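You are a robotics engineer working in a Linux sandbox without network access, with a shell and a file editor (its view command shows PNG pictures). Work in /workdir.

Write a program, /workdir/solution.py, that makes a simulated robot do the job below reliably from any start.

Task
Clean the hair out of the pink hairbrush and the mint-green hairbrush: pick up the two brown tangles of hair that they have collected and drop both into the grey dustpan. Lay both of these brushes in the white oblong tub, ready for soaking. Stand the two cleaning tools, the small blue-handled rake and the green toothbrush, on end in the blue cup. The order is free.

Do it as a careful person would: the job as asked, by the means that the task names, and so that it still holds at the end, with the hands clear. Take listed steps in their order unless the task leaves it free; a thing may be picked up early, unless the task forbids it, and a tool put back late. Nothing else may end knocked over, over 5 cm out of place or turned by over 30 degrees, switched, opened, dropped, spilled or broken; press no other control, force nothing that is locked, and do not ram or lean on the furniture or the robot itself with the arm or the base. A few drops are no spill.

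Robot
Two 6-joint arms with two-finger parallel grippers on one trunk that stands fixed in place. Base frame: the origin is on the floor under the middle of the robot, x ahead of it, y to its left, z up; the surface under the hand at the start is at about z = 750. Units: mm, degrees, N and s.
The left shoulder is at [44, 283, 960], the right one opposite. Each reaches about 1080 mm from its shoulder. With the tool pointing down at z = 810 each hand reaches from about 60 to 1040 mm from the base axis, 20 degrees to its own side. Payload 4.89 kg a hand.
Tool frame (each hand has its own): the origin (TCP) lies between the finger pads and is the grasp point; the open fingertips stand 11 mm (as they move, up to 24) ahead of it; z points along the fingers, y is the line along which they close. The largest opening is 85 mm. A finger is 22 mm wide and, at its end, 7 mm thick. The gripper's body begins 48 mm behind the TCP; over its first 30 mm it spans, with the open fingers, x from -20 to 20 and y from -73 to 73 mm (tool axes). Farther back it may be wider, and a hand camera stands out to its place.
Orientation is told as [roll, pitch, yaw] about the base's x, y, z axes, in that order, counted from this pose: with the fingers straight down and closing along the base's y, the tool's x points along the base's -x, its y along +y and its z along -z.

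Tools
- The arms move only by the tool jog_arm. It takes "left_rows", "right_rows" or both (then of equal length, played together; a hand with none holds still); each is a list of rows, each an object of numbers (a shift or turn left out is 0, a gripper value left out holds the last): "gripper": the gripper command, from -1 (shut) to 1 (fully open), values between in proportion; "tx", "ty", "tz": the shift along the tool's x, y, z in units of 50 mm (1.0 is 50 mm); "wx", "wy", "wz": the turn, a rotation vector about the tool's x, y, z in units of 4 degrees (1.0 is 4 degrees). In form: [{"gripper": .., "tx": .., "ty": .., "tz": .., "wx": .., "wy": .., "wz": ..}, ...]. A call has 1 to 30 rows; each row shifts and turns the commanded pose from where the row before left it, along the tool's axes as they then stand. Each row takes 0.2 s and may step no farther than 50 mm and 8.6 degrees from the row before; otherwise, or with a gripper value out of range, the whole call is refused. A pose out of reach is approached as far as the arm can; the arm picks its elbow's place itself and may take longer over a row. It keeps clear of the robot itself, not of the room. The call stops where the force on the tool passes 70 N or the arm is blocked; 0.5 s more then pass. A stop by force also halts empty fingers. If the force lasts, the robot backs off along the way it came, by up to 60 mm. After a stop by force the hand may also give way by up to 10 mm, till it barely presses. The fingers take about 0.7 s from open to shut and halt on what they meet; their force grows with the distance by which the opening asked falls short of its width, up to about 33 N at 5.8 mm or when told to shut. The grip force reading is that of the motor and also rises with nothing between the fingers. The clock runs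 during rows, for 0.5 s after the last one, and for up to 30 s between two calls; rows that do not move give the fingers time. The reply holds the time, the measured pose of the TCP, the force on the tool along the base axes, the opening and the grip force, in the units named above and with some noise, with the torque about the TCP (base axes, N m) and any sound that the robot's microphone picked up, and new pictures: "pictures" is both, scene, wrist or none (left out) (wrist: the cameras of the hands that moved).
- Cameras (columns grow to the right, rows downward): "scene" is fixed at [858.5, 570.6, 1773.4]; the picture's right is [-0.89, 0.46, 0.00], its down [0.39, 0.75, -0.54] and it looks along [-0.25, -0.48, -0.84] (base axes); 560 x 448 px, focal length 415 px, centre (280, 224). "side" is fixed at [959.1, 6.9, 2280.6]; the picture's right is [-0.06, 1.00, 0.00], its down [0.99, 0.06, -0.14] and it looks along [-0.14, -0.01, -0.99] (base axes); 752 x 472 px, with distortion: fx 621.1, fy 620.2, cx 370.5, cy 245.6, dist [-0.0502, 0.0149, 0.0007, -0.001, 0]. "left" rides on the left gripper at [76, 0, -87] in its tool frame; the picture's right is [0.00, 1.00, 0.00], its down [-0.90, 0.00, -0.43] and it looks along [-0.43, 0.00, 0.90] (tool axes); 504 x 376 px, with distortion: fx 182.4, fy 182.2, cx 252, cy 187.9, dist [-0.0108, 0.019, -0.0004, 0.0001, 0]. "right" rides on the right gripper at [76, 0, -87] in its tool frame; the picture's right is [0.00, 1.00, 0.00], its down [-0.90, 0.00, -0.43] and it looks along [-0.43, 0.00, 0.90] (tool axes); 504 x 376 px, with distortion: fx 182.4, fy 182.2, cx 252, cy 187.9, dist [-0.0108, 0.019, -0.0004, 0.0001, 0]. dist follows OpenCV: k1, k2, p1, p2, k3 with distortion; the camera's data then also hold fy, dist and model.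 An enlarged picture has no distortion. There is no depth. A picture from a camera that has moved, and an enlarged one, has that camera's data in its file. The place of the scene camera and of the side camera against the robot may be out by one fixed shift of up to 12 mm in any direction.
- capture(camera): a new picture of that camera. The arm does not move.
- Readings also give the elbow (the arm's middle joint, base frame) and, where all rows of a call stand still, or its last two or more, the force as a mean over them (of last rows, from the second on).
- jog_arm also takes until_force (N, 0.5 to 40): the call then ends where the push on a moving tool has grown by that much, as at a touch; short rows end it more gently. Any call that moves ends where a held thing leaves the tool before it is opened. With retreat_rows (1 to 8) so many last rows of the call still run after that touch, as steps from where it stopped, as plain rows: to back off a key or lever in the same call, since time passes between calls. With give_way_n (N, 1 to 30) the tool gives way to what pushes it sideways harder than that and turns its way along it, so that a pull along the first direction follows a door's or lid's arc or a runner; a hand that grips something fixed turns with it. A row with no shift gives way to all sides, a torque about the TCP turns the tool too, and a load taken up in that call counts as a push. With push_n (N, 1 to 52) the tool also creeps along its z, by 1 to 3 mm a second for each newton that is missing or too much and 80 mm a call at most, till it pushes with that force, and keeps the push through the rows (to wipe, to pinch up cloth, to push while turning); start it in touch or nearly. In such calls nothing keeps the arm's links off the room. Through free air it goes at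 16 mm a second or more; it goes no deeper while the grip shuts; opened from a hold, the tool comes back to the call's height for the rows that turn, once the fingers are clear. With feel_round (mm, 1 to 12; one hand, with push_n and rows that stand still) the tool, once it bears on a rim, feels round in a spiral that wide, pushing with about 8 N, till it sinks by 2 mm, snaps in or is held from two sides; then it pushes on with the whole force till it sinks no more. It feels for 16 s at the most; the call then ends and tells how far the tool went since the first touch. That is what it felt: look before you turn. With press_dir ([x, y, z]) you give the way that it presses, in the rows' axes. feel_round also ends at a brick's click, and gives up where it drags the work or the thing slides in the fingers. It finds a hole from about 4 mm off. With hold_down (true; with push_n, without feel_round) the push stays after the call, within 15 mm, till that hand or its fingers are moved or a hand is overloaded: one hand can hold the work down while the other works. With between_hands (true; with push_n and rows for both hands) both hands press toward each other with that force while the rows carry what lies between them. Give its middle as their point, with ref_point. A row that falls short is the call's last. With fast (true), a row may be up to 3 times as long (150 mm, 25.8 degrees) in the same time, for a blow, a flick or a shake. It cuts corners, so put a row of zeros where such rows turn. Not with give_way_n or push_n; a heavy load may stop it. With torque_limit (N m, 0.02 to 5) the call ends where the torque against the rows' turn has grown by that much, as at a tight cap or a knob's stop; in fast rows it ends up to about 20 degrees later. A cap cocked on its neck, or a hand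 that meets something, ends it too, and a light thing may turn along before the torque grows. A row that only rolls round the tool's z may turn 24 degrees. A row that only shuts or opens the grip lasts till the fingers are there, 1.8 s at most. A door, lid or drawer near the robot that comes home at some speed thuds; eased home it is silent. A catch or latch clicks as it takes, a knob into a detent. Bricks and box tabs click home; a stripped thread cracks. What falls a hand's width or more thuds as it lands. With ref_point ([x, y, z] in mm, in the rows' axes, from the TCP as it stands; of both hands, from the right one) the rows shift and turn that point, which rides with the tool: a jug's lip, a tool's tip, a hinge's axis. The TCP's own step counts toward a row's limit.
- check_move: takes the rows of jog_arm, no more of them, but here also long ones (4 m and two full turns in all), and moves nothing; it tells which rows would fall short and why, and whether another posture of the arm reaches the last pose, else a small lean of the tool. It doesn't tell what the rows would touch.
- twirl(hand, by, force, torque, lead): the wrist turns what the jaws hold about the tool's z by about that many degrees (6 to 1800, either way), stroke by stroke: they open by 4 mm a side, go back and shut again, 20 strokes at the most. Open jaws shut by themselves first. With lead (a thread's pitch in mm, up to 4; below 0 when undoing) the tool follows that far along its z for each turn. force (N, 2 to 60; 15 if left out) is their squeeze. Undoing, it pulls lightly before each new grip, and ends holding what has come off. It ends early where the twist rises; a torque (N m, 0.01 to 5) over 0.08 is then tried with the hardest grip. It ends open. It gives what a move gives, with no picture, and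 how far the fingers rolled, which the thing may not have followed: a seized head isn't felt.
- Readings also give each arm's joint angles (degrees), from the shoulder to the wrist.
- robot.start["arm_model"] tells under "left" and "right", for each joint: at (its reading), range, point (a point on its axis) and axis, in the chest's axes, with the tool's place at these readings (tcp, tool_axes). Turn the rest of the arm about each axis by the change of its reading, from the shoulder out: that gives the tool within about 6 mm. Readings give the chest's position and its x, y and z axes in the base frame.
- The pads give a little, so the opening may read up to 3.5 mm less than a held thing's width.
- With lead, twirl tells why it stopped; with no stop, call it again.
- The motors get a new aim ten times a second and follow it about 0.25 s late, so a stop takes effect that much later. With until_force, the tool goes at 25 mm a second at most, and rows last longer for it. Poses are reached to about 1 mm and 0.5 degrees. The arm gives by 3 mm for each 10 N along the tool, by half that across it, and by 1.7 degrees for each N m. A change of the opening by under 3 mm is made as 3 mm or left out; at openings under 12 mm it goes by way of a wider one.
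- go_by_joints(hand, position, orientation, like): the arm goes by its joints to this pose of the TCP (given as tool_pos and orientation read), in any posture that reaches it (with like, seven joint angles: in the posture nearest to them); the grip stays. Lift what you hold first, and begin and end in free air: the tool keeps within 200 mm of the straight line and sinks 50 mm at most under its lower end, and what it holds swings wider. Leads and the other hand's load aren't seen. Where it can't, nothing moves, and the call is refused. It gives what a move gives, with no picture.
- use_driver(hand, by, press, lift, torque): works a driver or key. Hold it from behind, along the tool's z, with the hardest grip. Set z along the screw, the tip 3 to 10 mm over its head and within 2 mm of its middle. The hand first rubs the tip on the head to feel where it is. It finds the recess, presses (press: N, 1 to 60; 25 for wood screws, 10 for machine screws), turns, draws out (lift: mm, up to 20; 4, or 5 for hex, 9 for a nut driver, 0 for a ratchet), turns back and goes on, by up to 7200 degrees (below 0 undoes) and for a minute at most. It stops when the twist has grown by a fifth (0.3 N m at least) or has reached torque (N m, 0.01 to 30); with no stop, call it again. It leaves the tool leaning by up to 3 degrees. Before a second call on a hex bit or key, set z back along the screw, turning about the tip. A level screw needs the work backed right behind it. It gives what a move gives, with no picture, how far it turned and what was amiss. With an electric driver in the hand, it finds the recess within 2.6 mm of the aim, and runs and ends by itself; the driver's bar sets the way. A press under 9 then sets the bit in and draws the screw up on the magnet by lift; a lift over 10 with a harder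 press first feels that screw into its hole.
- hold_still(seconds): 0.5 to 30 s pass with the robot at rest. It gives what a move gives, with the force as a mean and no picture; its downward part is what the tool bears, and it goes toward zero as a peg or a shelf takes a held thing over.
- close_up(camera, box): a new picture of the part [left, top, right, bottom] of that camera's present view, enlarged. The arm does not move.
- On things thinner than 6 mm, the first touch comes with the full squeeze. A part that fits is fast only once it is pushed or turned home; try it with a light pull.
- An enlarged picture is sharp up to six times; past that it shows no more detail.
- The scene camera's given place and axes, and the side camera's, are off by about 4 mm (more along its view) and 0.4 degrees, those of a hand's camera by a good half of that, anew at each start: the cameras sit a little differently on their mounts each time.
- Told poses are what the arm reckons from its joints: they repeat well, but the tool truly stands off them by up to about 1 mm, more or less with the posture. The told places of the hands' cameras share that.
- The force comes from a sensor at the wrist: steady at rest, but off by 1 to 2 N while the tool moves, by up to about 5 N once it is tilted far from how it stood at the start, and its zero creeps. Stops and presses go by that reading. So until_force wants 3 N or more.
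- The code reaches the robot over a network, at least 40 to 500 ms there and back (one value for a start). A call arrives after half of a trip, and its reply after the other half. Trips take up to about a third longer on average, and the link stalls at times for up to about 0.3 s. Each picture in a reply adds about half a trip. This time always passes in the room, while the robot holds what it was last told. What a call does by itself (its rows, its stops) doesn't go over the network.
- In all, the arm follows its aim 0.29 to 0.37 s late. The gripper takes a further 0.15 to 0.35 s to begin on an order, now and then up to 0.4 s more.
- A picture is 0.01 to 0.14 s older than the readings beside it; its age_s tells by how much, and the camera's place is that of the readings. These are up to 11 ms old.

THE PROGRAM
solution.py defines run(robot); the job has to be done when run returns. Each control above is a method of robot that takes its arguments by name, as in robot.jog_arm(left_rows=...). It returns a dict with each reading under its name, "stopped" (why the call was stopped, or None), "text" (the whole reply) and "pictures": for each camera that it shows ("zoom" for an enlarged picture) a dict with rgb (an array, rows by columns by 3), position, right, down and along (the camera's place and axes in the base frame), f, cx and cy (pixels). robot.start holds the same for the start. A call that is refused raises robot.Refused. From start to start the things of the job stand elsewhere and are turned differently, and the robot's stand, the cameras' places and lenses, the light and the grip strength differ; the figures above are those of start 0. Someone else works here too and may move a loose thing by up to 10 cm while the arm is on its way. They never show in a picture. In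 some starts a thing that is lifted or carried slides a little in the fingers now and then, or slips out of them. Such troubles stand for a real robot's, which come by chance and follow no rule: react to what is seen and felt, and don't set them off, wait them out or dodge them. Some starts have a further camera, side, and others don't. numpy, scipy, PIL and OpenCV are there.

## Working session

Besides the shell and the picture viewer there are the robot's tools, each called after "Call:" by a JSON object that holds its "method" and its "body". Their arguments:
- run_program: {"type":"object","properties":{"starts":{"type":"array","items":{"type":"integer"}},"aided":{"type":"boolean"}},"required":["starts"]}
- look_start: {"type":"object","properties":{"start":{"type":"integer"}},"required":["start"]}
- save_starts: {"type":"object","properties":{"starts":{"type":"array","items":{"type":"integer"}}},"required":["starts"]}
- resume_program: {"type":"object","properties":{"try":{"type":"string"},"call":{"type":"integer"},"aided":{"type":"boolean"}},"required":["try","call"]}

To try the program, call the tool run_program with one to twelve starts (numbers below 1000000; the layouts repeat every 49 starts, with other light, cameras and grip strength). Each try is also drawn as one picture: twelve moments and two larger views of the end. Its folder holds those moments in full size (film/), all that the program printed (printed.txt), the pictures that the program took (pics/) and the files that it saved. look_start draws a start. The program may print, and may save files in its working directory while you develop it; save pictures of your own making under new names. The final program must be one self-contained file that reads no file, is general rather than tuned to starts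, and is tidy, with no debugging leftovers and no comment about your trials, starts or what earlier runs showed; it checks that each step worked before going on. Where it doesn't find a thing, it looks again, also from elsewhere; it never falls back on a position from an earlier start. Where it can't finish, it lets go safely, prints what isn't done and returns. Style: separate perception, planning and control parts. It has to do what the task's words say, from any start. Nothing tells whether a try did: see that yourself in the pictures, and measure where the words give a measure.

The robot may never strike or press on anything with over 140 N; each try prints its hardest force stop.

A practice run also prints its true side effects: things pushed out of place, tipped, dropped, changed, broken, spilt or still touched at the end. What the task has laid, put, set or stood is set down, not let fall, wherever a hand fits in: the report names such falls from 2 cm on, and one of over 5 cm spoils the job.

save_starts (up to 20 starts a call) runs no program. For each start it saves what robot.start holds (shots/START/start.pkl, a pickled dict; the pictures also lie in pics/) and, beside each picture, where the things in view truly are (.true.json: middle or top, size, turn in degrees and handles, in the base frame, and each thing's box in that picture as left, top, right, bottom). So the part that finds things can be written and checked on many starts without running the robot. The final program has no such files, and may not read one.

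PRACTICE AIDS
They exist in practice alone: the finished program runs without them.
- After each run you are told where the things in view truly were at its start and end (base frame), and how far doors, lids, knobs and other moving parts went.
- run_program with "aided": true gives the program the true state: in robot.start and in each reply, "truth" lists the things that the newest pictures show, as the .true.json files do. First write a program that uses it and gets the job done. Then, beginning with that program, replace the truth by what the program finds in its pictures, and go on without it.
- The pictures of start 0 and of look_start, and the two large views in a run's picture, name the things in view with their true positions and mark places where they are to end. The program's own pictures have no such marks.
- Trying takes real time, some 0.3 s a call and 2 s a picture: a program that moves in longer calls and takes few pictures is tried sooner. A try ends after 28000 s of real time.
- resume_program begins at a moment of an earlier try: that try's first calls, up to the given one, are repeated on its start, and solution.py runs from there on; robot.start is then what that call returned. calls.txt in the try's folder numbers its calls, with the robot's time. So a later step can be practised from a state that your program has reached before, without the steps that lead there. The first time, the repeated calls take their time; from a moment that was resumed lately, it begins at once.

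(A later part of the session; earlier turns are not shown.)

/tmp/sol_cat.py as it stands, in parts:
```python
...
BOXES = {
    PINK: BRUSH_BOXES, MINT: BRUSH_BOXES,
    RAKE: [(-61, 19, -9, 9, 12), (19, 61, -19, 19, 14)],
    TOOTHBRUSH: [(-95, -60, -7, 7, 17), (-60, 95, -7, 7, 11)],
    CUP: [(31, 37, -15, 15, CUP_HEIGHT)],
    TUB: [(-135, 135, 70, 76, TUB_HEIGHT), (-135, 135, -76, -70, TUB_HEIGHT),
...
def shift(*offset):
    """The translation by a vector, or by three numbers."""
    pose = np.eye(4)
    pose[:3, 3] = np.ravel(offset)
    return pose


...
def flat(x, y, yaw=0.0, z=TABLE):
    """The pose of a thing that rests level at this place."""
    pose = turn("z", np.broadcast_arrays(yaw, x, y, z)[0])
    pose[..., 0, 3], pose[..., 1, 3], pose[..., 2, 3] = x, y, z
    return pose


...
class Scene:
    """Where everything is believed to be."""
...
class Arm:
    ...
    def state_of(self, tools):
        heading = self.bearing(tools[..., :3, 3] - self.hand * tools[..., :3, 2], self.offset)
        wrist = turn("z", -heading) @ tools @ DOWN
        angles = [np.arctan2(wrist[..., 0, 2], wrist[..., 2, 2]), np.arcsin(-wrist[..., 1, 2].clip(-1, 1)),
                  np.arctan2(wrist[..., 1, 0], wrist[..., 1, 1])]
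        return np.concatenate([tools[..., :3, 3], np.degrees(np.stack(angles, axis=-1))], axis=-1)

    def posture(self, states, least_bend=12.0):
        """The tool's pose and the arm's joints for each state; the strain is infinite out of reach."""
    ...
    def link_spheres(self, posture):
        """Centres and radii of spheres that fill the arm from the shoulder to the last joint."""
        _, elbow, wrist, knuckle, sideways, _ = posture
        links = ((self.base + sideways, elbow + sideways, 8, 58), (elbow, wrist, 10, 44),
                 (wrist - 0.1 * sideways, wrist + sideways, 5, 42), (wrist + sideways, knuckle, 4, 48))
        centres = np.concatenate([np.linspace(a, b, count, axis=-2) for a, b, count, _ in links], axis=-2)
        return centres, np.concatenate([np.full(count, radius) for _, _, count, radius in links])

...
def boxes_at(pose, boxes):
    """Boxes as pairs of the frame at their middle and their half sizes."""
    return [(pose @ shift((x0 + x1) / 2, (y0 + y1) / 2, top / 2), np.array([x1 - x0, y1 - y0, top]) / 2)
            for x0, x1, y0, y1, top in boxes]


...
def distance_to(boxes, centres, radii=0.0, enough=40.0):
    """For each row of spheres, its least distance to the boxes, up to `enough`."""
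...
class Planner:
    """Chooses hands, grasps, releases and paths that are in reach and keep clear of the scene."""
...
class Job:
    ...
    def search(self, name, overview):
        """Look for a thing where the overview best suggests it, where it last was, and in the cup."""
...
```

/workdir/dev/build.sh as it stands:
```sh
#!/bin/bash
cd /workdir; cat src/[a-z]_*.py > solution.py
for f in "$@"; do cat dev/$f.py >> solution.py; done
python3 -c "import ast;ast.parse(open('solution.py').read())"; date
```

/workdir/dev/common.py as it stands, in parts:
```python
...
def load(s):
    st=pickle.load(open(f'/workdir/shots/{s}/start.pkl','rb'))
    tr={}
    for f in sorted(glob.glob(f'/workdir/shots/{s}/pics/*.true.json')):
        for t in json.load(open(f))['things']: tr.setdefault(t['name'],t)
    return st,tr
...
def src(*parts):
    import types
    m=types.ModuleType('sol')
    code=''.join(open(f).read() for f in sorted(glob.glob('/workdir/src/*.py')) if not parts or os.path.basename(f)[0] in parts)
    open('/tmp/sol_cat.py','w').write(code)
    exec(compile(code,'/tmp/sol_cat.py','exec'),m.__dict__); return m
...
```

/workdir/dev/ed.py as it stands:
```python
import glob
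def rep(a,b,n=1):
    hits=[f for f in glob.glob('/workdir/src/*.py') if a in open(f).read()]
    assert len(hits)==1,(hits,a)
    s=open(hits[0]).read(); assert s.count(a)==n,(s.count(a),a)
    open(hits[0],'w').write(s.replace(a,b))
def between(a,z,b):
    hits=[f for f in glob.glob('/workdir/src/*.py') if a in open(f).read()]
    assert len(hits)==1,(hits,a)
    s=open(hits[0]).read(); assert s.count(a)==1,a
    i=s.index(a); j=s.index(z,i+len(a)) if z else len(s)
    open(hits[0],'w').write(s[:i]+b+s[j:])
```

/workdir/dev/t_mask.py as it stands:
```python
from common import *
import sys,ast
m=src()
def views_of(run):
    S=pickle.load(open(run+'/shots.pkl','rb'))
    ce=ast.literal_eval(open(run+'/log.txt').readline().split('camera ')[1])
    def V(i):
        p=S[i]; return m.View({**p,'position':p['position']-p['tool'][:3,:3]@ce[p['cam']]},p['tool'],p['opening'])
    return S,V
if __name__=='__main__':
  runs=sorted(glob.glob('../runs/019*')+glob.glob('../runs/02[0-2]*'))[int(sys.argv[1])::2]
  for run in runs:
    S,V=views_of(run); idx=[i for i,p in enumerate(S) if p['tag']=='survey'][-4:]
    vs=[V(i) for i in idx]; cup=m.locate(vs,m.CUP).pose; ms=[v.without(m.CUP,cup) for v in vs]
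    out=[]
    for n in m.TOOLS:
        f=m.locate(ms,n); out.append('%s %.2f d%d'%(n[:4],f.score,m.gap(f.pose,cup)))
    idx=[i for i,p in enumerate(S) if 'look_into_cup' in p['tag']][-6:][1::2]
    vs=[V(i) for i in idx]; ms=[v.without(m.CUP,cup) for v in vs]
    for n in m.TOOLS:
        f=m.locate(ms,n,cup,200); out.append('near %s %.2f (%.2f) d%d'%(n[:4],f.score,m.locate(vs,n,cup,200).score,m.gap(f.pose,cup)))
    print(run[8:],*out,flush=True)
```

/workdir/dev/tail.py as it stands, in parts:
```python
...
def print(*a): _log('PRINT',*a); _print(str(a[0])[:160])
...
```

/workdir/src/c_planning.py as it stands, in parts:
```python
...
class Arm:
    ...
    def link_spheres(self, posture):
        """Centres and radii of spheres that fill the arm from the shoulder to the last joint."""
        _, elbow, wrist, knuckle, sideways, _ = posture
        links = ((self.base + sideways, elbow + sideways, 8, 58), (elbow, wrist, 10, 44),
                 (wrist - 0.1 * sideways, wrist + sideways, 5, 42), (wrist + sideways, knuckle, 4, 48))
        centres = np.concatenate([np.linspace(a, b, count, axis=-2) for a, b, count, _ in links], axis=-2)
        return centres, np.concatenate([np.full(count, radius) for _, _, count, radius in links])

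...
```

```bash
cd /workdir/dev; cat > /tmp/z.py <<'E'
from t_mask import *
from scipy.spatial.transform import Rotation
S,V=views_of('../runs/026_start269')
st,tr=load(269%49)
sc=m.Scene(); sc.poses=dict(S[5]['poses']); sc.counter=S[5]['counter']
P=m.Planner(st,sc); arm=P.arms['left']
t=m.shift(853.4,52.4,784.4); t[:3,:3]=Rotation.from_euler('xyz',[-50,0,31],degrees=True).as_matrix(); t=t@m.DOWN
s=arm.state_of(t); p=arm.posture(s); print(s.round(),p.elbow.round(),p.wrist.round(),p.knuckle.round(),p.sideways.round(),arm.link,arm.hand)
c,r=arm.link_spheres(p); boxes=m.boxes_at(sc.poses['tub'],m.BOXES['tub'])
for a,b in zip(c,r): print(a.round(),b,m.distance_to(boxes,a[None,None],b,enough=200.0).round())
am=st['arm_model']['left']
for k in am: print(k,np.round(am[k],2).tolist())
E
PYTHONPATH=.:$PYTHONPATH python /tmp/z.py
```

```text
[853.  52. 784. -36. -38.  50.] [ 428.  381. 1170.] [691. 353. 882.] [758. 211. 940.] [ -14. -133.   -0.] 99.94721000000006 242.04037000000002
[ 46. 287. 960.] 58 [200.]
[ 99. 281. 990.] 58 [200.]
[ 151.  276. 1020.] 58 [200.]
[ 204.  270. 1050.] 58 [200.]
[ 256.  264. 1080.] 58 [200.]
[ 308.  259. 1110.] 58 [200.]
[ 361.  253. 1140.] 58 [200.]
[ 413.  248. 1170.] 58 [200.]
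[ 428.  381. 1170.] 44 [200.]
[ 457.  378. 1138.] 44 [200.]
[ 486.  375. 1106.] 44 [200.]
[ 515.  372. 1074.] 44 [200.]
[ 545.  369. 1042.] 44 [174.]
[ 574.  366. 1010.] 44 [142.]
[603. 362. 978.] 44 [110.]
[633. 359. 946.] 44 [79.]
[662. 356. 914.] 44 [47.]
[691. 353. 882.] 44 [17.]
[693. 366. 882.] 42 [25.]
[689. 330. 882.] 42 [16.]
[685. 293. 882.] 42 [25.]
[681. 257. 882.] 42 [49.]
[677. 220. 882.] 42 [79.]
[677. 220. 882.] 48 [73.]
[704. 217. 901.] 48 [81.]
[731. 214. 921.] 48 [91.]
[758. 211. 940.] 48 [104.]
at [0.22, 14.22, 0.0, 85.82, 100.01, 89.97, 0.09]
range [[-170.0, 170.0], [-95.0, 112.0], [0.0, 0.0], [2.0, 164.0], [-66.0, 273.0], [-170.0, 170.0], [-175.0, 175.0]]
point [[60.0, 420.0, 0.0], [59.5, 282.0, 0.0], [59.5, 282.0, 0.0], [164.4, 412.6, 412.0], [550.4, 411.1, 343.6], [549.9, 284.1, 343.6], [649.8, 283.6, 243.6]]
axis [[0.0, 0.0, -1.0], [0.0, 1.0, 0.0], [0.0, 0.0, 0.0], [0.0, 1.0, 0.0], [-0.0, -1.0, 0.0], [1.0, -0.0, -0.0], [0.0, 0.0, 1.0]]Traceback (most recent call last):
  File "/tmp/z.py", line 12, in <module>
    for k in am: print(k,np.round(am[k],2).tolist())
                         ~~~~~~~~^^^^^^^^^
    return _wrapfunc(a, 'round', decimals=decimals, out=out)
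    return _wrapit(obj, method, *args, **kwds)
    result = getattr(arr, method)(*args, **kwds)
numpy._core._exceptions._UFuncOutputCastingError: Cannot cast ufunc 'multiply' output from dtype('float64') to dtype('bool') with casting rule 'same_kind'
```

View /workdir/runs/026_start269/film/02_53s.png

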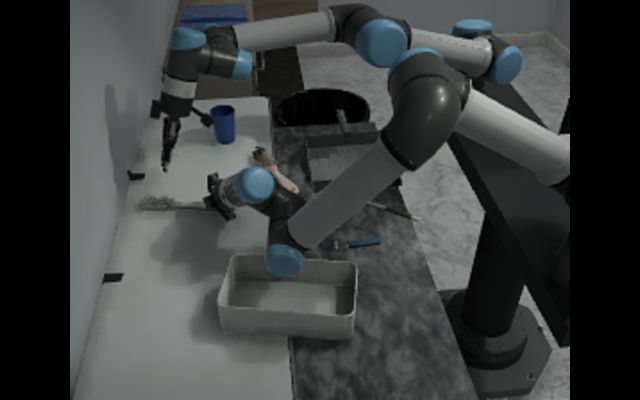

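```bash
cd /workdir/dev; cat > /tmp/z.py <<'E'
from common import *
import re,sys
m=src()
from scipy.spatial.transform import Rotation
st,tr=load(0); P=m.Planner(st,m.Scene())
out=[]
for f in sorted(glob.glob('../runs/019*/log.txt')+glob.glob('../runs/02*/log.txt')):
    L=open(f).read().split('\n'); poses={}
    for n in m.VESSELS:
        l=[x for x in L if 'locate '+n in x][0]; g=re.search(r'\[(.*?)\] (\S+)',l); poses[n]=m.flat(*map(float,g.group(1).split()[:2]),float(g.group(2)))
    B={n:m.boxes_at(poses[n],m.BOXES[n]) for n in (m.TUB,m.DUSTPAN)}; B['cup']=m.boxes_at(poses['cup'],[(-33,33,-33,33,100)]); B['table']=m.boxes_at(m.flat(0,0,0,700),[(250,1400,-500,900,50)])
    best={}
    for l in L:
        g=re.search(r'jog (.) \d+ (\S*) \[(.*?)\] \[(.*?)\]',l)
        if not g: continue
        t=m.shift(eval(g.group(3)))
        if t[2,3]>1000: continue
        t[:3,:3]=Rotation.from_euler('xyz',eval(g.group(4)),degrees=True).as_matrix(); t=t@m.DOWN
        arm=P.arms['left' if g.group(1)=='l' else 'right']; c,r=arm.link_spheres(arm.posture(arm.state_of(t)))
        for n,b in B.items():
            d=m.distance_to(b,c[:,None],0.0,enough=100.0); i=d.argmin()
            if d[i]<best.get(n,(85,))[0]: best[n]=(d[i].round(1),n,int(i),f.split('/')[2],l.split()[0],g.group(2))
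    out+=best.values()
for o in sorted(out): print(*o)
E
PYTHONPATH=.:$PYTHONPATH python /tmp/z.py
```

```text
54.5 tub 18 019_start8 67.5 press_on
57.7 tub 19 026_start269 35.6 press_on
60.1 cup 18 022_start101 59.3 press_on
61.1 cup 18 028_start346 57.8 press_on
61.2 dustpan 22 025_start211 608.8 draw_nearer/press_on
62.6 tub 18 019_start14 111.2 press_on
63.5 cup 18 020_start52 60.2 press_on
64.3 dustpan 20 027_start319 59.6 press_on
67.3 dustpan 22 024_start164 91.3 press_on
68.2 tub 21 024_start160 69.8 press_on
70.4 dustpan 22 026_start262 90.2 press_on
71.1 tub 17 025_start204 73.3 press_on
71.7 dustpan 22 020_start66 84.6 press_on
71.8 dustpan 21 027_start312 33.2 press_on
72.0 tub 22 024_start164 306.3 pick_up/feel
72.9 tub 18 021_start79 41.8 press_on
74.2 cup 18 026_start274 35.4 press_on
75.1 dustpan 21 025_start165 48.7 press_on
75.6 tub 17 022_start106 57.5 press_on
75.7 tub 17 027_start302 61.5 press_on
75.8 tub 16 022_start108 178.2 pick_up/feel
77.4 cup 22 028_start369 85.4 draw_nearer/press_on
78.0 cup 22 021_start75 85.0 draw_nearer/press_on
78.0 cup 22 024_start173 95.4 draw_nearer/press_on
78.1 tub 19 021_start73 36.5 press_on
80.5 dustpan 20 019_start25 67.2 press_on
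81.5 cup 18 023_start156 91.6 press_on
81.7 cup 22 026_start271 91.4 draw_nearer/press_on
83.7 tub 18 023_start158 102.4 press_on
```

```bash
cd /workdir/dev; run(){ (python t_plan.py hr $(seq 0 2 34) > /tmp/a.txt &  python t_plan.py hr $(seq 1 2 34) > /tmp/b.txt; wait); sort -n /tmp/a.txt /tmp/b.txt > $1; }; run /tmp/hr_before.txt
python - <<'E'
from ed import *
rep('''(elbow, wrist, 10, 44),
                 (wrist - 0.1 * sideways, wrist + sideways, 5, 42), (wrist + sideways, knuckle, 4, 48))''','''(elbow, wrist, 10, 54),
                 (wrist - 0.1 * sideways, wrist + sideways, 5, 60), (wrist + sideways, knuckle, 4, 58))''')
E
run /tmp/hr_after.txt; python - <<'E'
import re
for a,b in zip(open('/tmp/hr_before.txt'),open('/tmp/hr_after.txt')):
    s=a.split()[0]
    for x,y in zip(a.rsplit(' ',1)[0].split('|'),b.rsplit(' ',1)[0].split('|')):
        if x!=y: print(s,x,'=>',y)
E
```

```text
0 0 pink  908 -377 r t0 c0 hold l t30 c17  => 0 pink  908 -377 r t0 c0 hold l t35 c19 
0  toot r t28 c33>t48 c5 L100:111>173  y180 z860 =>  toot r t28 c34>t48 c5 L100:111>173  y180 z860
2 2 pink  860 -234 r t0 c0 hold l t25 c12  => 2 pink  860 -234 r t0 c0 hold l t30 c14 
2  mint  808  -55 l t5 c14 hold r t40 c58  =>  mint  808  -55 l t5 c14 hold r t35 c66 
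5  rake l t28 c41>t48 c11 L100:102>163  y140 z823  =>  rake relay r t0 c5  L50:102>152 r t28 c25>t48 c11 y180 z823 
5  toot l t28 c21>t48 c5 L100:63>161  y140 z860 =>  toot l t28 c27>t48 c12 L100:63>161  y170 z860
9 9 pink  919 -112 r t15 c19 hold l t35 c31  => 9 pink  919 -112 r t10 c8 hold l t45 c42 
9  mint relay r t40 c83  L50:116>177 l t0 c16>t20 c15  =>  mint DRAG l t30 c68  
9  pink l t21 c74>t29 c14  =>  pink r t10 c73>t28 c52 
10 10 pink  694 -296 r t0 c0 hold l t20 c11  => 10 pink  694 -296 r t0 c0 hold l t25 c13 
13 13 pink  794 -132 l t15 c17 hold r t20 c79  => 13 pink  794 -132 r t0 c6 hold None 
15 15 pink  865 -175 l t21 c40 hold r t45 c119  => 15 pink  865 -175 l t21 c40 hold r t35 c119 
16 16 pink  863 -266 r t0 c0 hold l t25 c11  => 16 pink  863 -266 r t0 c0 hold l t30 c14 
17  mint  780  -74 r t0 c2 hold l t45 c32  =>  mint  780  -74 l t5 c10 hold r t40 c37 
19  mint  858   87 l t0 c20 hold r t55 c107  =>  mint  858   87 r t20 c36 hold l t50 c122 
22  rake r t28 c43>t48 c11 L50:159>182  y180 z823  =>  rake r t28 c43>t48 c11 L50:159>184  y180 z823 
26  pink relay r t50 c76  L0:130>171 l t10 c41>t18 c30  =>  pink DRAG r t30 c82  
29 29 pink  746 -191 l t10 c17 hold r t25 c58  => 29 pink  746 -191 l t15 c17 hold r t35 c57 
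30  mint  860  -95 r t0 c11 hold l t45 c50  =>  mint  860  -95 r t5 c6 hold None 
30  pink relay r t0 c4 l t0 c17>t20 c17  =>  pink l t40 c116>t44 c30 
31 31 pink  863 -221 r t0 c3 hold l t20 c9  => 31 pink  863 -221 r t0 c1 hold l t20 c12 
32 32 pink  972 -124 r t15 c17 hold l t45 c47  => 32 pink  972 -124 r t20 c16 hold l t55 c61 
33  mint  830   -3 r t5 c10 hold l t40 c35  =>  mint  830   -3 r t0 c5 hold l t45 c45 
34 34 pink  901 -124 r t5 c7 hold l t20 c18  => 34 pink  901 -124 r t5 c6 hold l t30 c22 
```

```bash
cd /workdir/dev; run(){ (python t_plan.py hr $(seq 0 2 34) > /tmp/a.txt &  python t_plan.py hr $(seq 1 2 34) > /tmp/b.txt; wait); sort -n /tmp/a.txt /tmp/b.txt > $1; }
python - <<'E'
from ed import *
rep('''(elbow, wrist, 10, 54),
                 (wrist - 0.1 * sideways, wrist + sideways, 5, 60), (wrist + sideways, knuckle, 4, 58))''','''(elbow, wrist, 10, 50),
                 (wrist, wrist + sideways, 5, 58), (wrist + sideways, knuckle, 4, 54))''')
E
run /tmp/hr_after.txt; cat > /tmp/cmp.py <<'E'
import re
for a,b in zip(open('/tmp/hr_before.txt'),open('/tmp/hr_after.txt')):
    s=a.split()[0]
    for x,y in zip(a.rsplit(' ',1)[0].split('|'),b.rsplit(' ',1)[0].split('|')):
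        if x!=y: print(s,x,'=>',y)
E
python /tmp/cmp.py; grep -o "hold None" /tmp/hr_before.txt | wc -l; grep -c NOPATH /tmp/hr_after.txt; grep -n "DRAG None" /tmp/hr_after.txt
```

```text
0 0 pink  908 -377 r t0 c0 hold l t30 c17  => 0 pink  908 -377 r t0 c0 hold l t35 c19 
2 2 pink  860 -234 r t0 c0 hold l t25 c12  => 2 pink  860 -234 r t0 c0 hold l t30 c14 
2  mint  808  -55 l t5 c14 hold r t40 c58  =>  mint  808  -55 l t5 c14 hold r t40 c62 
5  rake l t28 c41>t48 c11 L100:102>163  y140 z823  =>  rake relay r t0 c5  L50:102>152 r t28 c25>t48 c11 y180 z823 
5  toot l t28 c21>t48 c5 L100:63>161  y140 z860 =>  toot l t28 c27>t48 c12 L100:63>161  y170 z860
9 9 pink  919 -112 r t15 c19 hold l t35 c31  => 9 pink  919 -112 r t10 c8 hold l t45 c39 
9  mint relay r t40 c83  L50:116>177 l t0 c16>t20 c15  =>  mint relay r t40 c88  L50:116>177 l t0 c16>t20 c15 
13 13 pink  794 -132 l t15 c17 hold r t20 c79  => 13 pink  794 -132 r t0 c6 hold l t50 c104 
15 15 pink  865 -175 l t21 c40 hold r t45 c119  => 15 pink  865 -175 l t21 c40 hold r t35 c119 
16 16 pink  863 -266 r t0 c0 hold l t25 c11  => 16 pink  863 -266 r t0 c0 hold l t30 c14 
17  mint  780  -74 r t0 c2 hold l t45 c32  =>  mint  780  -74 r t0 c2 hold l t45 c36 
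19  mint  858   87 l t0 c20 hold r t55 c107  =>  mint  858   87 r t20 c36 hold l t50 c122 
22  rake r t28 c43>t48 c11 L50:159>182  y180 z823  =>  rake r t28 c43>t48 c11 L50:159>184  y180 z823 
26  pink relay r t50 c76  L0:130>171 l t10 c41>t18 c30  =>  pink relay r t50 c85  L0:130>171 l t10 c41>t18 c30 
29 29 pink  746 -191 l t10 c17 hold r t25 c58  => 29 pink  746 -191 l t15 c17 hold r t30 c56 
30  mint  860  -95 r t0 c11 hold l t45 c50  =>  mint  860  -95 r t5 c6 hold None 
31 31 pink  863 -221 r t0 c3 hold l t20 c9  => 31 pink  863 -221 r t0 c1 hold l t20 c12 
32 32 pink  972 -124 r t15 c17 hold l t45 c47  => 32 pink  972 -124 r t20 c16 hold l t55 c58 
33  mint  830   -3 r t5 c10 hold l t40 c35  =>  mint  830   -3 r t0 c7 hold l t45 c44 
34 34 pink  901 -124 r t5 c7 hold l t20 c18  => 34 pink  901 -124 r t5 c6 hold l t30 c22 
11
0
```

```bash
cd /workdir; mkdir -p bak/v029; cp src/*.py bak/v029/; (cd dev; python lint.py); dev/build.sh tail
```

```text
unused []
unknown set()
unused in update {'goal'}
long [] lines 1896
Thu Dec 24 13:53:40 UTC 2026
```

Call:
{"method": "run_program", "body": {"starts": [405,411,422,424,401,397,407,421,425,394,269,426], "aided": true}}

```text
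start 405: the program ran to its end; ended at 392 s after 196 calls; force stops 0; side effects: none; picture: runs/029_start405/film.png
truly, at the start (base frame, mm): round hair tangle middle [794.0, -132.0, 781.0]; dustpan middle [575.0, -130.0, 782.0], turned -75.0 degrees; long hair tangle middle [968.0, 22.0, 794.0]; pink hairbrush middle [886.0, -138.0, 764.0], turned 175.0 degrees; soaking tub top [927.0, 347.0, 753.0], turned 65.0 degrees; mint hairbrush middle [998.0, 24.0, 764.0], turned -166.0 degrees; brush-cleaning rake middle [509.0, 291.0, 757.0], turned 134.0 degrees; plastic cup middle [946.0, -240.0, 800.0], turned 177.0 degrees; old toothbrush middle [667.0, 165.0, 758.0], turned 22.0 degrees
truly, at the end (base frame, mm): round hair tangle middle [544.0, -187.0, 759.0]; dustpan middle [575.0, -130.0, 782.0], turned -75.0 degrees; long hair tangle middle [620.0, -155.0, 759.0]; pink hairbrush middle [913.0, 353.0, 768.0], turned -116.0 degrees; soaking tub top [927.0, 347.0, 753.0], turned 65.0 degrees; mint hairbrush middle [967.0, 331.0, 768.0], turned -115.0 degrees; brush-cleaning rake middle [960.0, -240.0, 813.0], turned 179.0 degrees; plastic cup middle [946.0, -240.0, 800.0], turned 177.0 degrees; old toothbrush middle [956.0, -244.0, 847.0], turned -2.0 degrees
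truly, parts that move: top right table drawer slides from 0 (shut) to 344 (open) mm: 0 at the start, 0 to 0 on the way, 0 at the end
toothbrush: it is not in the fingers
The job is done.

start 411: the program ran to its end; ended at 402 s after 173 calls; force stops 0; side effects: none; picture: runs/029_start411/film.png
truly, at the start (base frame, mm): round hair tangle middle [808.0, -234.0, 781.0]; dustpan middle [543.0, -104.0, 782.0], turned 101.0 degrees; long hair tangle middle [857.0, 87.0, 794.0]; pink hairbrush middle [899.0, -248.0, 764.0], turned 170.0 degrees; soaking tub top [938.0, 405.0, 753.0], turned 46.0 degrees; mint hairbrush middle [885.0, 72.0, 764.0], turned 162.0 degrees; brush-cleaning rake middle [558.0, 410.0, 757.0], turned 101.0 degrees; plastic cup middle [1071.0, -243.0, 800.0], turned 85.0 degrees; old toothbrush middle [480.0, 195.0, 758.0], turned 0.0 degrees
truly, at the end (base frame, mm): round hair tangle middle [500.0, -71.0, 759.0]; dustpan middle [543.0, -104.0, 782.0], turned 101.0 degrees; long hair tangle middle [571.0, -54.0, 759.0]; pink hairbrush middle [916.0, 425.0, 768.0], turned 45.0 degrees; soaking tub top [938.0, 405.0, 753.0], turned 46.0 degrees; mint hairbrush middle [966.0, 381.0, 768.0], turned -133.0 degrees; brush-cleaning rake middle [1081.0, -244.0, 811.0], turned 179.0 degrees; plastic cup middle [1071.0, -243.0, 800.0], turned 85.0 degrees; old toothbrush middle [1079.0, -244.0, 844.0], turned 2.0 degrees
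truly, parts that move: top right table drawer slides from 0 (shut) to 344 (open) mm: 0 at the start, 0 to 0 on the way, 0 at the end
The job is done.

start 422: the program ran to its end; ended at 393 s after 183 calls; force stops 0; side effects: none; picture: runs/029_start422/film.png
truly, at the start (base frame, mm): round hair tangle middle [817.0, -464.0, 781.0]; dustpan middle [341.0, -248.0, 782.0], turned 84.0 degrees; long hair tangle middle [859.0, -94.0, 794.0]; pink hairbrush middle [791.0, -375.0, 764.0], turned -75.0 degrees; soaking tub top [691.0, 199.0, 753.0], turned 117.0 degrees; mint hairbrush middle [843.0, -68.0, 764.0], turned -46.0 degrees; brush-cleaning rake middle [468.0, 328.0, 757.0], turned -109.0 degrees; plastic cup middle [603.0, -245.0, 800.0], turned -128.0 degrees; old toothbrush middle [387.0, 127.0, 758.0], turned -76.0 degrees; soaking tub middle [691.0, 199.0, 787.0], turned 117.0 degrees
truly, at the end (base frame, mm): round hair tangle middle [286.0, -203.0, 759.0]; dustpan middle [341.0, -248.0, 782.0], turned 84.0 degrees; long hair tangle middle [394.0, -199.0, 759.0]; pink hairbrush middle [661.0, 183.0, 768.0], turned -65.0 degrees; soaking tub top [691.0, 199.0, 753.0], turned 117.0 degrees; mint hairbrush middle [722.0, 216.0, 768.0], turned -63.0 degrees; brush-cleaning rake middle [611.0, -252.0, 811.0], turned 146.0 degrees; plastic cup middle [603.0, -245.0, 800.0], turned -128.0 degrees; old toothbrush middle [608.0, -252.0, 844.0], turned -43.0 degrees; sponge middle [550.0, 650.0, 766.0]
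truly, parts that move: top right table drawer slides from 0 (shut) to 344 (open) mm: 0 at the start, 0 to 0 on the way, 0 at the end
The job is done.

start 424: the program ran to its end; ended at 520 s after 242 calls; force stops 0; side effects: none; picture: runs/029_start424/film.png
truly, at the start (base frame, mm): round hair tangle middle [972.0, -124.0, 781.0]; dustpan middle [533.0, -167.0, 782.0], turned 88.0 degrees; long hair tangle middle [863.0, -19.0, 794.0]; pink hairbrush middle [879.0, -118.0, 764.0], turned -5.0 degrees; soaking tub top [917.0, 167.0, 753.0], turned 166.0 degrees; mint hairbrush middle [894.0, -21.0, 764.0], turned -174.0 degrees; brush-cleaning rake middle [663.0, 327.0, 757.0], turned 44.0 degrees; plastic cup middle [883.0, -219.0, 800.0], turned 51.0 degrees; old toothbrush middle [472.0, 307.0, 758.0], turned 158.0 degrees
truly, at the end (base frame, mm): round hair tangle middle [569.0, -122.0, 760.0]; dustpan middle [533.0, -167.0, 782.0], turned 88.0 degrees; long hair tangle middle [480.0, -126.0, 762.0]; pink hairbrush middle [910.0, 135.0, 768.0], turned -12.0 degrees; soaking tub top [917.0, 167.0, 753.0], turned 166.0 degrees; mint hairbrush middle [925.0, 201.0, 768.0], turned -15.0 degrees; brush-cleaning rake middle [893.0, -221.0, 811.0], turned 162.0 degrees; plastic cup middle [883.0, -219.0, 800.0], turned 51.0 degrees; old toothbrush middle [890.0, -225.0, 844.0], turned -27.0 degrees
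truly, parts that move: top right table drawer slides from 0 (shut) to 344 (open) mm: 0 at the start, 0 to 0 on the way, 0 at the end
hair tangle: the fingers met more than hair
hair tangle: there is no way to pinch it
hair tangle: there is no way to pinch it
The job is done.

start 401: the program ran to its end; ended at 323 s after 161 calls; force stops 0; side effects: none; picture: runs/029_start401/film.png
truly, at the start (base frame, mm): round hair tangle middle [919.0, -112.0, 781.0]; dustpan middle [580.0, -12.0, 782.0], turned -90.0 degrees; long hair tangle middle [1043.0, 137.0, 794.0]; pink hairbrush middle [840.0, -161.0, 764.0], turned 30.0 degrees; soaking tub top [755.0, 318.0, 753.0], turned -1.0 degrees; mint hairbrush middle [1023.0, 114.0, 764.0], turned 60.0 degrees; brush-cleaning rake middle [521.0, 318.0, 757.0], turned -92.0 degrees; plastic cup middle [824.0, -313.0, 800.0], turned 161.0 degrees; old toothbrush middle [444.0, 267.0, 758.0], turned -90.0 degrees; soaking tub middle [755.0, 318.0, 787.0], turned -1.0 degrees
truly, at the end (base frame, mm): round hair tangle middle [546.0, -50.0, 764.0]; dustpan middle [580.0, -12.0, 782.0], turned -90.0 degrees; long hair tangle middle [627.0, -49.0, 759.0]; pink hairbrush middle [750.0, 274.0, 768.0], turned -178.0 degrees; soaking tub top [755.0, 318.0, 753.0], turned -1.0 degrees; mint hairbrush middle [756.0, 353.0, 768.0], turned 1.0 degrees; brush-cleaning rake middle [834.0, -320.0, 812.0], turned 141.0 degrees; plastic cup middle [824.0, -313.0, 800.0], turned 161.0 degrees; old toothbrush middle [833.0, -316.0, 845.0], turned -31.0 degrees
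truly, parts that move: centre table drawer slides from 0 (shut) to 344 (open) mm: 0 at the start, 0 to 0 on the way, 0 at the end
The job is done.

start 397: the program ran to its end; ended at 335 s after 168 calls; force stops 0; side effects: none; picture: runs/029_start397/film.png
truly, at the start (base frame, mm): round hair tangle middle [851.0, -209.0, 781.0]; dustpan middle [370.0, -288.0, 782.0], turned -62.0 degrees; long hair tangle middle [788.0, 3.0, 794.0]; pink hairbrush middle [848.0, -301.0, 764.0], turned 87.0 degrees; soaking tub top [540.0, 295.0, 753.0], turned -95.0 degrees; mint hairbrush middle [784.0, 35.0, 764.0], turned -73.0 degrees; brush-cleaning rake middle [319.0, -14.0, 757.0], turned -16.0 degrees; plastic cup middle [649.0, -323.0, 800.0], turned -9.0 degrees; old toothbrush middle [276.0, 212.0, 758.0], turned 8.0 degrees; soaking tub middle [540.0, 295.0, 787.0], turned -95.0 degrees
truly, at the end (base frame, mm): round hair tangle middle [351.0, -350.0, 759.0]; dustpan middle [370.0, -288.0, 782.0], turned -62.0 degrees; long hair tangle middle [427.0, -296.0, 759.0]; pink hairbrush middle [513.0, 296.0, 768.0], turned 84.0 degrees; soaking tub top [540.0, 295.0, 753.0], turned -95.0 degrees; mint hairbrush middle [576.0, 292.0, 768.0], turned 86.0 degrees; brush-cleaning rake middle [659.0, -322.0, 811.0], turned 180.0 degrees; plastic cup middle [649.0, -323.0, 800.0], turned -9.0 degrees; old toothbrush middle [657.0, -343.0, 841.0], turned -34.0 degrees
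The job is done.

start 407: the program ran to its end; ended at 613 s after 269 calls; force stops 0; side effects: none; picture: runs/029_start407/film.png
truly, at the start (base frame, mm): round hair tangle middle [865.0, -175.0, 781.0]; dustpan middle [626.0, -112.0, 782.0], turned 84.0 degrees; long hair tangle middle [989.0, 63.0, 794.0]; pink hairbrush middle [957.0, -168.0, 764.0], turned -177.0 degrees; soaking tub top [787.0, 444.0, 753.0], turned -15.0 degrees; mint hairbrush middle [966.0, 42.0, 764.0], turned 53.0 degrees; brush-cleaning rake middle [505.0, 371.0, 757.0], turned 82.0 degrees; plastic cup middle [1066.0, -308.0, 800.0], turned 37.0 degrees; old toothbrush middle [685.0, 216.0, 758.0], turned 90.0 degrees
truly, at the end (base frame, mm): round hair tangle middle [592.0, -69.0, 759.0]; dustpan middle [626.0, -112.0, 782.0], turned 84.0 degrees; long hair tangle middle [692.0, -77.0, 759.0]; pink hairbrush middle [801.0, 479.0, 768.0], turned 164.0 degrees; soaking tub top [787.0, 444.0, 753.0], turned -15.0 degrees; mint hairbrush middle [783.0, 409.0, 768.0], turned -14.0 degrees; brush-cleaning rake middle [1079.0, -308.0, 812.0], turned -179.0 degrees; plastic cup middle [1066.0, -308.0, 800.0], turned 37.0 degrees; old toothbrush middle [1080.0, -332.0, 837.0], turned -40.0 degrees
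truly, parts that move: top right table drawer slides from 0 (shut) to 344 (open) mm: 0 at the start, 0 to 0 on the way, 0 at the end; middle right table drawer slides from 0 (shut) to 344 (open) mm: 0 at the start, 0 to 0 on the way, 0 at the end; centre table drawer slides from 0 (shut) to 344 (open) mm: 0 at the start, 0 to 0 on the way, 0 at the end; hair dryer switch slides from 0 (shut) to 24 (open) mm: -0 at the start, -0 to -0 on the way, -0 at the end
toothbrush: it is not in the fingers
toothbrush: it is not in the fingers
The job is done.

start 421: the program ran to its end; ended at 389 s after 181 calls; force stops 0; side effects: none; picture: runs/029_start421/film.png
truly, at the start (base frame, mm): round hair tangle middle [746.0, -191.0, 781.0]; dustpan middle [447.0, -280.0, 782.0], turned -179.0 degrees; long hair tangle middle [963.0, -39.0, 794.0]; pink hairbrush middle [838.0, -181.0, 764.0], turned -175.0 degrees; soaking tub top [763.0, 313.0, 753.0], turned -64.0 degrees; mint hairbrush middle [932.0, -47.0, 764.0], turned 26.0 degrees; brush-cleaning rake middle [373.0, 338.0, 757.0], turned 95.0 degrees; plastic cup middle [715.0, -420.0, 800.0], turned 134.0 degrees; old toothbrush middle [568.0, -4.0, 758.0], turned 69.0 degrees; soaking tub middle [763.0, 313.0, 787.0], turned -64.0 degrees
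truly, at the end (base frame, mm): round hair tangle middle [415.0, -331.0, 760.0]; dustpan middle [447.0, -280.0, 782.0], turned -179.0 degrees; long hair tangle middle [383.0, -223.0, 759.0]; pink hairbrush middle [733.0, 297.0, 768.0], turned -64.0 degrees; soaking tub top [763.0, 313.0, 753.0], turned -64.0 degrees; mint hairbrush middle [797.0, 333.0, 768.0], turned 119.0 degrees; brush-cleaning rake middle [728.0, -422.0, 812.0], turned 170.0 degrees; plastic cup middle [715.0, -420.0, 800.0], turned 134.0 degrees; old toothbrush middle [724.0, -423.0, 846.0], turned -17.0 degrees
truly, parts that move: centre table drawer slides from 0 (shut) to 344 (open) mm: 0 at the start, 0 to 0 on the way, 0 at the end; top left table drawer slides from 0 (shut) to 344 (open) mm: 0 at the start, 0 to 0 on the way, 0 at the end
hair tangle: the fingers met more than hair
The job is done.

start 425: the program ran to its end; ended at 503 s after 255 calls; force stops 0; side effects: none; picture: runs/029_start425/film.png
truly, at the start (base frame, mm): round hair tangle middle [1039.0, 80.0, 781.0]; dustpan middle [530.0, -12.0, 782.0], turned -90.0 degrees; long hair tangle middle [831.0, -4.0, 794.0]; pink hairbrush middle [1007.0, -6.0, 764.0], turned 69.0 degrees; soaking tub top [851.0, 380.0, 753.0], turned -35.0 degrees; mint hairbrush middle [801.0, 7.0, 764.0], turned -8.0 degrees; brush-cleaning rake middle [558.0, 411.0, 757.0], turned 132.0 degrees; plastic cup middle [742.0, -267.0, 800.0], turned -76.0 degrees; old toothbrush middle [419.0, 398.0, 758.0], turned 27.0 degrees
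truly, at the end (base frame, mm): round hair tangle middle [567.0, -57.0, 759.0]; dustpan middle [530.0, -12.0, 782.0], turned -90.0 degrees; long hair tangle middle [487.0, -49.0, 759.0]; pink hairbrush middle [871.0, 410.0, 768.0], turned -35.0 degrees; soaking tub top [851.0, 380.0, 753.0], turned -35.0 degrees; mint hairbrush middle [831.0, 352.0, 768.0], turned -34.0 degrees; brush-cleaning rake middle [751.0, -274.0, 811.0], turned 140.0 degrees; plastic cup middle [742.0, -267.0, 800.0], turned -76.0 degrees; old toothbrush middle [745.0, -276.0, 844.0], turned -45.0 degrees
truly, parts that move: top right table drawer slides from 0 (shut) to 344 (open) mm: 0 at the start, 0 to 0 on the way, 0 at the end
hair tangle: it is no longer where it was
The job is done.

start 394: the program ran to its end; ended at 294 s after 150 calls; force stops 0; side effects: none; picture: runs/029_start394/film.png
truly, at the start (base frame, mm): round hair tangle middle [860.0, -234.0, 781.0]; dustpan middle [418.0, -332.0, 782.0], turned 1.0 degrees; long hair tangle middle [809.0, -55.0, 794.0]; pink hairbrush middle [770.0, -256.0, 764.0], turned 12.0 degrees; soaking tub top [480.0, -43.0, 753.0], turned -29.0 degrees; mint hairbrush middle [834.0, -73.0, 764.0], turned 156.0 degrees; brush-cleaning rake middle [505.0, 271.0, 757.0], turned -96.0 degrees; plastic cup middle [774.0, -378.0, 800.0], turned -80.0 degrees; old toothbrush middle [348.0, 204.0, 758.0], turned 34.0 degrees; soaking tub middle [480.0, -43.0, 787.0], turned -29.0 degrees
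truly, at the end (base frame, mm): round hair tangle middle [463.0, -373.0, 759.0]; dustpan middle [418.0, -332.0, 782.0], turned 1.0 degrees; long hair tangle middle [453.0, -289.0, 759.0]; pink hairbrush middle [465.0, -71.0, 768.0], turned -31.0 degrees; soaking tub top [480.0, -43.0, 753.0], turned -29.0 degrees; mint hairbrush middle [499.0, -12.0, 768.0], turned -29.0 degrees; brush-cleaning rake middle [782.0, -385.0, 811.0], turned 141.0 degrees; plastic cup middle [774.0, -378.0, 800.0], turned -80.0 degrees; old toothbrush middle [781.0, -382.0, 844.0], turned -36.0 degrees
truly, parts that move: top right table drawer slides from 0 (shut) to 344 (open) mm: 0 at the start, 0 to 0 on the way, 0 at the end; middle right table drawer slides from 0 (shut) to 344 (open) mm: 0 at the start, 0 to 0 on the way, 0 at the end; centre table drawer slides from 0 (shut) to 344 (open) mm: 0 at the start, 0 to 0 on the way, 0 at the end
The job is done.

start 269: the program ran to its end; ended at 336 s after 151 calls; force stops 0; side effects: none; picture: runs/029_start269/film.png
truly, at the start (base frame, mm): round hair tangle middle [735.0, -165.0, 781.0]; dustpan middle [477.0, -161.0, 782.0], turned 91.0 degrees; long hair tangle middle [969.0, 22.0, 794.0]; pink hairbrush middle [693.0, -82.0, 764.0], turned -64.0 degrees; soaking tub top [680.0, 405.0, 753.0], turned 167.0 degrees; mint hairbrush middle [940.0, 32.0, 764.0], turned -7.0 degrees; brush-cleaning rake middle [520.0, 229.0, 757.0], turned 4.0 degrees; plastic cup middle [834.0, -283.0, 800.0], turned -77.0 degrees; old toothbrush middle [419.0, 104.0, 758.0], turned -37.0 degrees; soaking tub middle [680.0, 405.0, 787.0], turned 167.0 degrees
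truly, at the end (base frame, mm): round hair tangle middle [440.0, -110.0, 762.0]; dustpan middle [477.0, -161.0, 782.0], turned 91.0 degrees; long hair tangle middle [528.0, -100.0, 759.0]; pink hairbrush middle [673.0, 370.0, 768.0], turned -11.0 degrees; soaking tub top [680.0, 405.0, 753.0], turned 167.0 degrees; mint hairbrush middle [688.0, 442.0, 768.0], turned -12.0 degrees; brush-cleaning rake middle [844.0, -285.0, 811.0], turned 175.0 degrees; plastic cup middle [834.0, -283.0, 800.0], turned -77.0 degrees; old toothbrush middle [842.0, -284.0, 844.0], turned 0.0 degrees
truly, parts that move: top right table drawer slides from 0 (shut) to 344 (open) mm: 0 at the start, 0 to 0 on the way, 0 at the end; middle right table drawer slides from 0 (shut) to 344 (open) mm: 0 at the start, 0 to 0 on the way, 0 at the end; centre table drawer slides from 0 (shut) to 344 (open) mm: 0 at the start, 0 to 0 on the way, 0 at the end; top left table drawer slides from 0 (shut) to 344 (open) mm: 0 at the start, 0 to 0 on the way, 0 at the end
The job is done.

start 426: the program ran to its end; ended at 450 s after 203 calls; force stops 0; side effects: none; picture: runs/029_start426/film.png
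truly, at the start (base frame, mm): round hair tangle middle [901.0, -124.0, 781.0]; dustpan middle [548.0, -119.0, 782.0], turned -86.0 degrees; long hair tangle middle [946.0, 93.0, 794.0]; pink hairbrush middle [811.0, -104.0, 764.0], turned -13.0 degrees; soaking tub top [906.0, 421.0, 753.0], turned -71.0 degrees; mint hairbrush middle [977.0, 88.0, 764.0], turned -179.0 degrees; brush-cleaning rake middle [436.0, 325.0, 757.0], turned -168.0 degrees; plastic cup middle [995.0, -257.0, 800.0], turned -24.0 degrees; old toothbrush middle [616.0, 172.0, 758.0], turned 8.0 degrees
truly, at the end (base frame, mm): round hair tangle middle [594.0, -164.0, 759.0]; dustpan middle [548.0, -119.0, 782.0], turned -86.0 degrees; long hair tangle middle [503.0, -161.0, 759.0]; pink hairbrush middle [882.0, 412.0, 768.0], turned -71.0 degrees; soaking tub top [906.0, 421.0, 753.0], turned -71.0 degrees; mint hairbrush middle [939.0, 432.0, 768.0], turned -71.0 degrees; brush-cleaning rake middle [1008.0, -258.0, 812.0], turned 178.0 degrees; plastic cup middle [995.0, -257.0, 800.0], turned -24.0 degrees; old toothbrush middle [1004.0, -259.0, 845.0], turned 4.0 degrees
truly, parts that move: centre table drawer slides from 0 (shut) to 344 (open) mm: 0 at the start, 0 to 0 on the way, 0 at the end; top right table drawer slides from 0 (shut) to 344 (open) mm: 0 at the start, 0 to 0 on the way, 0 at the end
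The job is done.
```

```bash
cd /workdir/dev; for r in 424 421; do grep -B14 -A6 "PRINT hair tangle: the fingers" ../runs/029_start$r/log.txt | cut -c1-170; grep "TRUTH.*tangle" ../runs/029_start$r/log.txt | cut -c1-120; echo; done
```

```text
  99.0  477 #44 jog l 10 press_on/home_in [776.2, -56.5, 876.4] [-40, 0, 22] w 85.1 F [-1.0, -0.9, 0.0] 
 102.9  481 #45 capture left press_on/home_in shot 15
 102.9  482       locate pink hairbrush [ 880. -120.  750.] -6 score 0.90 err 0.9 -2.0 -1.2
 102.9  488 #46 jog l 5 press_on/home_in/hover [791.6, -90.1, 801.3] [-40, 0, 21] w 0.0 F [-1.2, -1.0, 0.9] 
 106.0  490 #47 capture left press_on/home_in shot 16
 106.0  495 #48 jog l 5 press_on/feel [795.8, -101.6, 785.3] [-40, 0, 22] w 0.0 F [-0.5, -1.0, 0.7] 
 108.8  501 #49 jog l 3 press_on [796.2, -101.7, 784.7] [-40, 0, 22] w 0.0 F [-2.3, -0.6, 7.1] 
 110.2  516 #50 jog r 18 pinch/home_in [958.3, -136.7, 895.9] [0, -15, -6] w 85.1 F [-1.2, -0.8, -0.1] 
 114.9  520 #51 capture right pinch/home_in shot 17
 114.9  527 #52 jog r 4 pinch/home_in/hover [968.4, -125.5, 840.9] [0, -15, -6] w 54.1 F [-1.4, -1.1, -0.1] 
 117.1  529 #53 capture right pinch/home_in shot 18
 117.1  538 #54 jog r 9 pinch/feel [967.1, -124.6, 799.9] [0, -15, -6] w 54.1 F [-1.2, -1.0, -0.1] 
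 120.3  547 #55 jog r 1 pinch [967.1, -124.4, 802.6] [0, -15, -6] w 17.3 F [-0.3, 0.1, 2.7] 
 122.3  559 #56 jog r 1 pinch [966.9, -124.0, 800.8] [0, -15, -6] w 53.8 F [-1.2, -0.6, 0.1] 
 123.8  559 PRINT hair tangle: the fingers met more than hair
 123.8  570 #57 jog r 7 let_go_safely/withdraw [958.0, -123.9, 894.3] [0, -15, -6] w 53.8 F [-1.2, -0.9, -1.2] 
 126.1  581 #58 jog l 8 let_go_safely/stop_holding [778.6, -54.8, 873.2] [-40, 1, 21] w 0.0 F [-1.0, -1.5, -0.5] 
 128.5  590 #59 jog l 12 survey [757.7, 358.1, 1225.8] [0, -14, 0] w 85.1 F [0.3, 0.1, 0.6] 
 131.8  594 #60 close_up left survey shot 19
 131.8  594       TRUTH round hair tangle ([1007.0, -118.0, 755.0], None, None)
 131.8  600 #61 jog l 7 survey [469.7, 361.0, 1222.4] [0, 1, 0] w 85.1 F [0.8, 0.0, 0.6] 
  43.6  134       TRUTH long hair tangle ([796.0, -6.0, 794.0], None, None)
  73.9  256       TRUTH long hair tangle ([794.0, -8.0, 889.0], None, None)
  86.0  355       TRUTH long hair tangle ([492.0, -123.0, 925.0], None, None)
  88.9  388       TRUTH long hair tangle ([493.0, -122.0, 856.0], None, None)
  99.0  465       TRUTH long hair tangle ([480.0, -126.0, 762.0], None, None)
 131.8  594       TRUTH round hair tangle ([1007.0, -118.0, 755.0], None, None)
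 334.9 1108       TRUTH round hair tangle ([989.0, -117.0, 851.0], None, None)
 338.1 1127       TRUTH round hair tangle ([575.0, -126.0, 922.0], None, None)
 341.1 1149       TRUTH round hair tangle ([575.0, -126.0, 851.0], None, None)
 351.2 1188       TRUTH round hair tangle ([569.0, -122.0, 760.0], None, None)

  81.0  368 #35 jog r 16 press_on/home_in [913.5, -205.5, 887.7] [11, 28, -70] w 84.8 F [-0.2, -0.4, -1.1] 
  85.2  371 #36 capture right press_on/home_in shot 12
  85.2  371       locate pink hairbrush [ 837. -185.  750.] -173 score 0.95 err 1.1 4.0 2.2
  85.2  377 #37 jog r 5 press_on/home_in/hover [915.0, -178.1, 811.2] [11, 28, -70] w 0.0 F [-0.6, -0.7, -0.7] 
  88.3  380 #38 capture right press_on/home_in shot 13
  88.3  386 #39 jog r 5 press_on/feel [917.6, -176.5, 789.7] [11, 28, -70] w 0.0 F [-0.8, 0.2, 0.7] 
  91.1  390 #40 jog r 3 press_on [917.5, -176.5, 789.6] [12, 28, -70] w 0.0 F [-2.8, 0.3, 7.0] 
  92.6  407 #41 jog l 24 pinch/home_in [727.2, -202.1, 894.6] [0, 20, -172] w 84.8 F [0.5, 0.8, 1.3] 
  98.6  412 #42 capture left pinch/home_in shot 14
  98.6  419 #43 jog l 4 pinch/home_in/hover [743.4, -191.9, 840.4] [0, 20, -173] w 54.0 F [0.5, 0.7, 1.9] 
 100.9  422 #44 capture left pinch/home_in shot 15
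 100.9  428 #45 jog l 9 pinch/feel [742.4, -191.6, 799.0] [0, 20, -173] w 54.0 F [1.0, 0.3, 1.6] 
 104.2  441 #46 jog l 1 pinch [741.7, -192.2, 801.3] [0, 20, -173] w 16.8 F [1.4, -0.4, 4.1] 
 106.3  450 #47 jog l 1 pinch [741.4, -192.1, 799.6] [0, 20, -173] w 54.4 F [1.1, 0.2, 1.6] 
 108.0  450 PRINT hair tangle: the fingers met more than hair
 108.0  459 #48 jog l 7 let_go_safely/withdraw [729.3, -194.6, 893.2] [0, 20, -173] w 54.4 F [0.8, 0.5, 0.6] 
 110.3  468 #49 jog r 8 let_go_safely/stop_holding [912.5, -207.0, 885.7] [11, 28, -71] w 0.0 F [-0.7, -0.3, -1.5] 
 112.8  476 #50 jog r 15 survey [760.5, -170.3, 1223.4] [0, -14, 0] w 85.2 F [0.2, -0.9, -0.9] 
 117.1  479 #51 close_up right survey shot 16
 117.1  479       TRUTH round hair tangle ([710.0, -201.0, 755.0], None, None)
 117.1  482 #52 jog r 7 survey [468.8, -169.4, 1222.7] [0, 1, 0] w 85.2 F [-0.3, -0.3, -0.4] 
  50.3  168       TRUTH long hair tangle ([953.0, -25.0, 886.0], None, None)
  62.1  261       TRUTH long hair tangle ([396.0, -229.0, 919.0], None, None)
  65.2  287       TRUTH long hair tangle ([398.0, -232.0, 850.0], None, None)
  75.3  350       TRUTH long hair tangle ([383.0, -223.0, 759.0], None, None)
 117.1  479       TRUTH round hair tangle ([710.0, -201.0, 755.0], None, None)
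 163.3  616       TRUTH round hair tangle ([708.0, -200.0, 856.0], None, None)
 166.4  641       TRUTH round hair tangle ([406.0, -323.0, 924.0], None, None)
 169.6  663       TRUTH round hair tangle ([406.0, -327.0, 854.0], None, None)
 179.3  719       TRUTH round hair tangle ([415.0, -331.0, 760.0], None, None)
```

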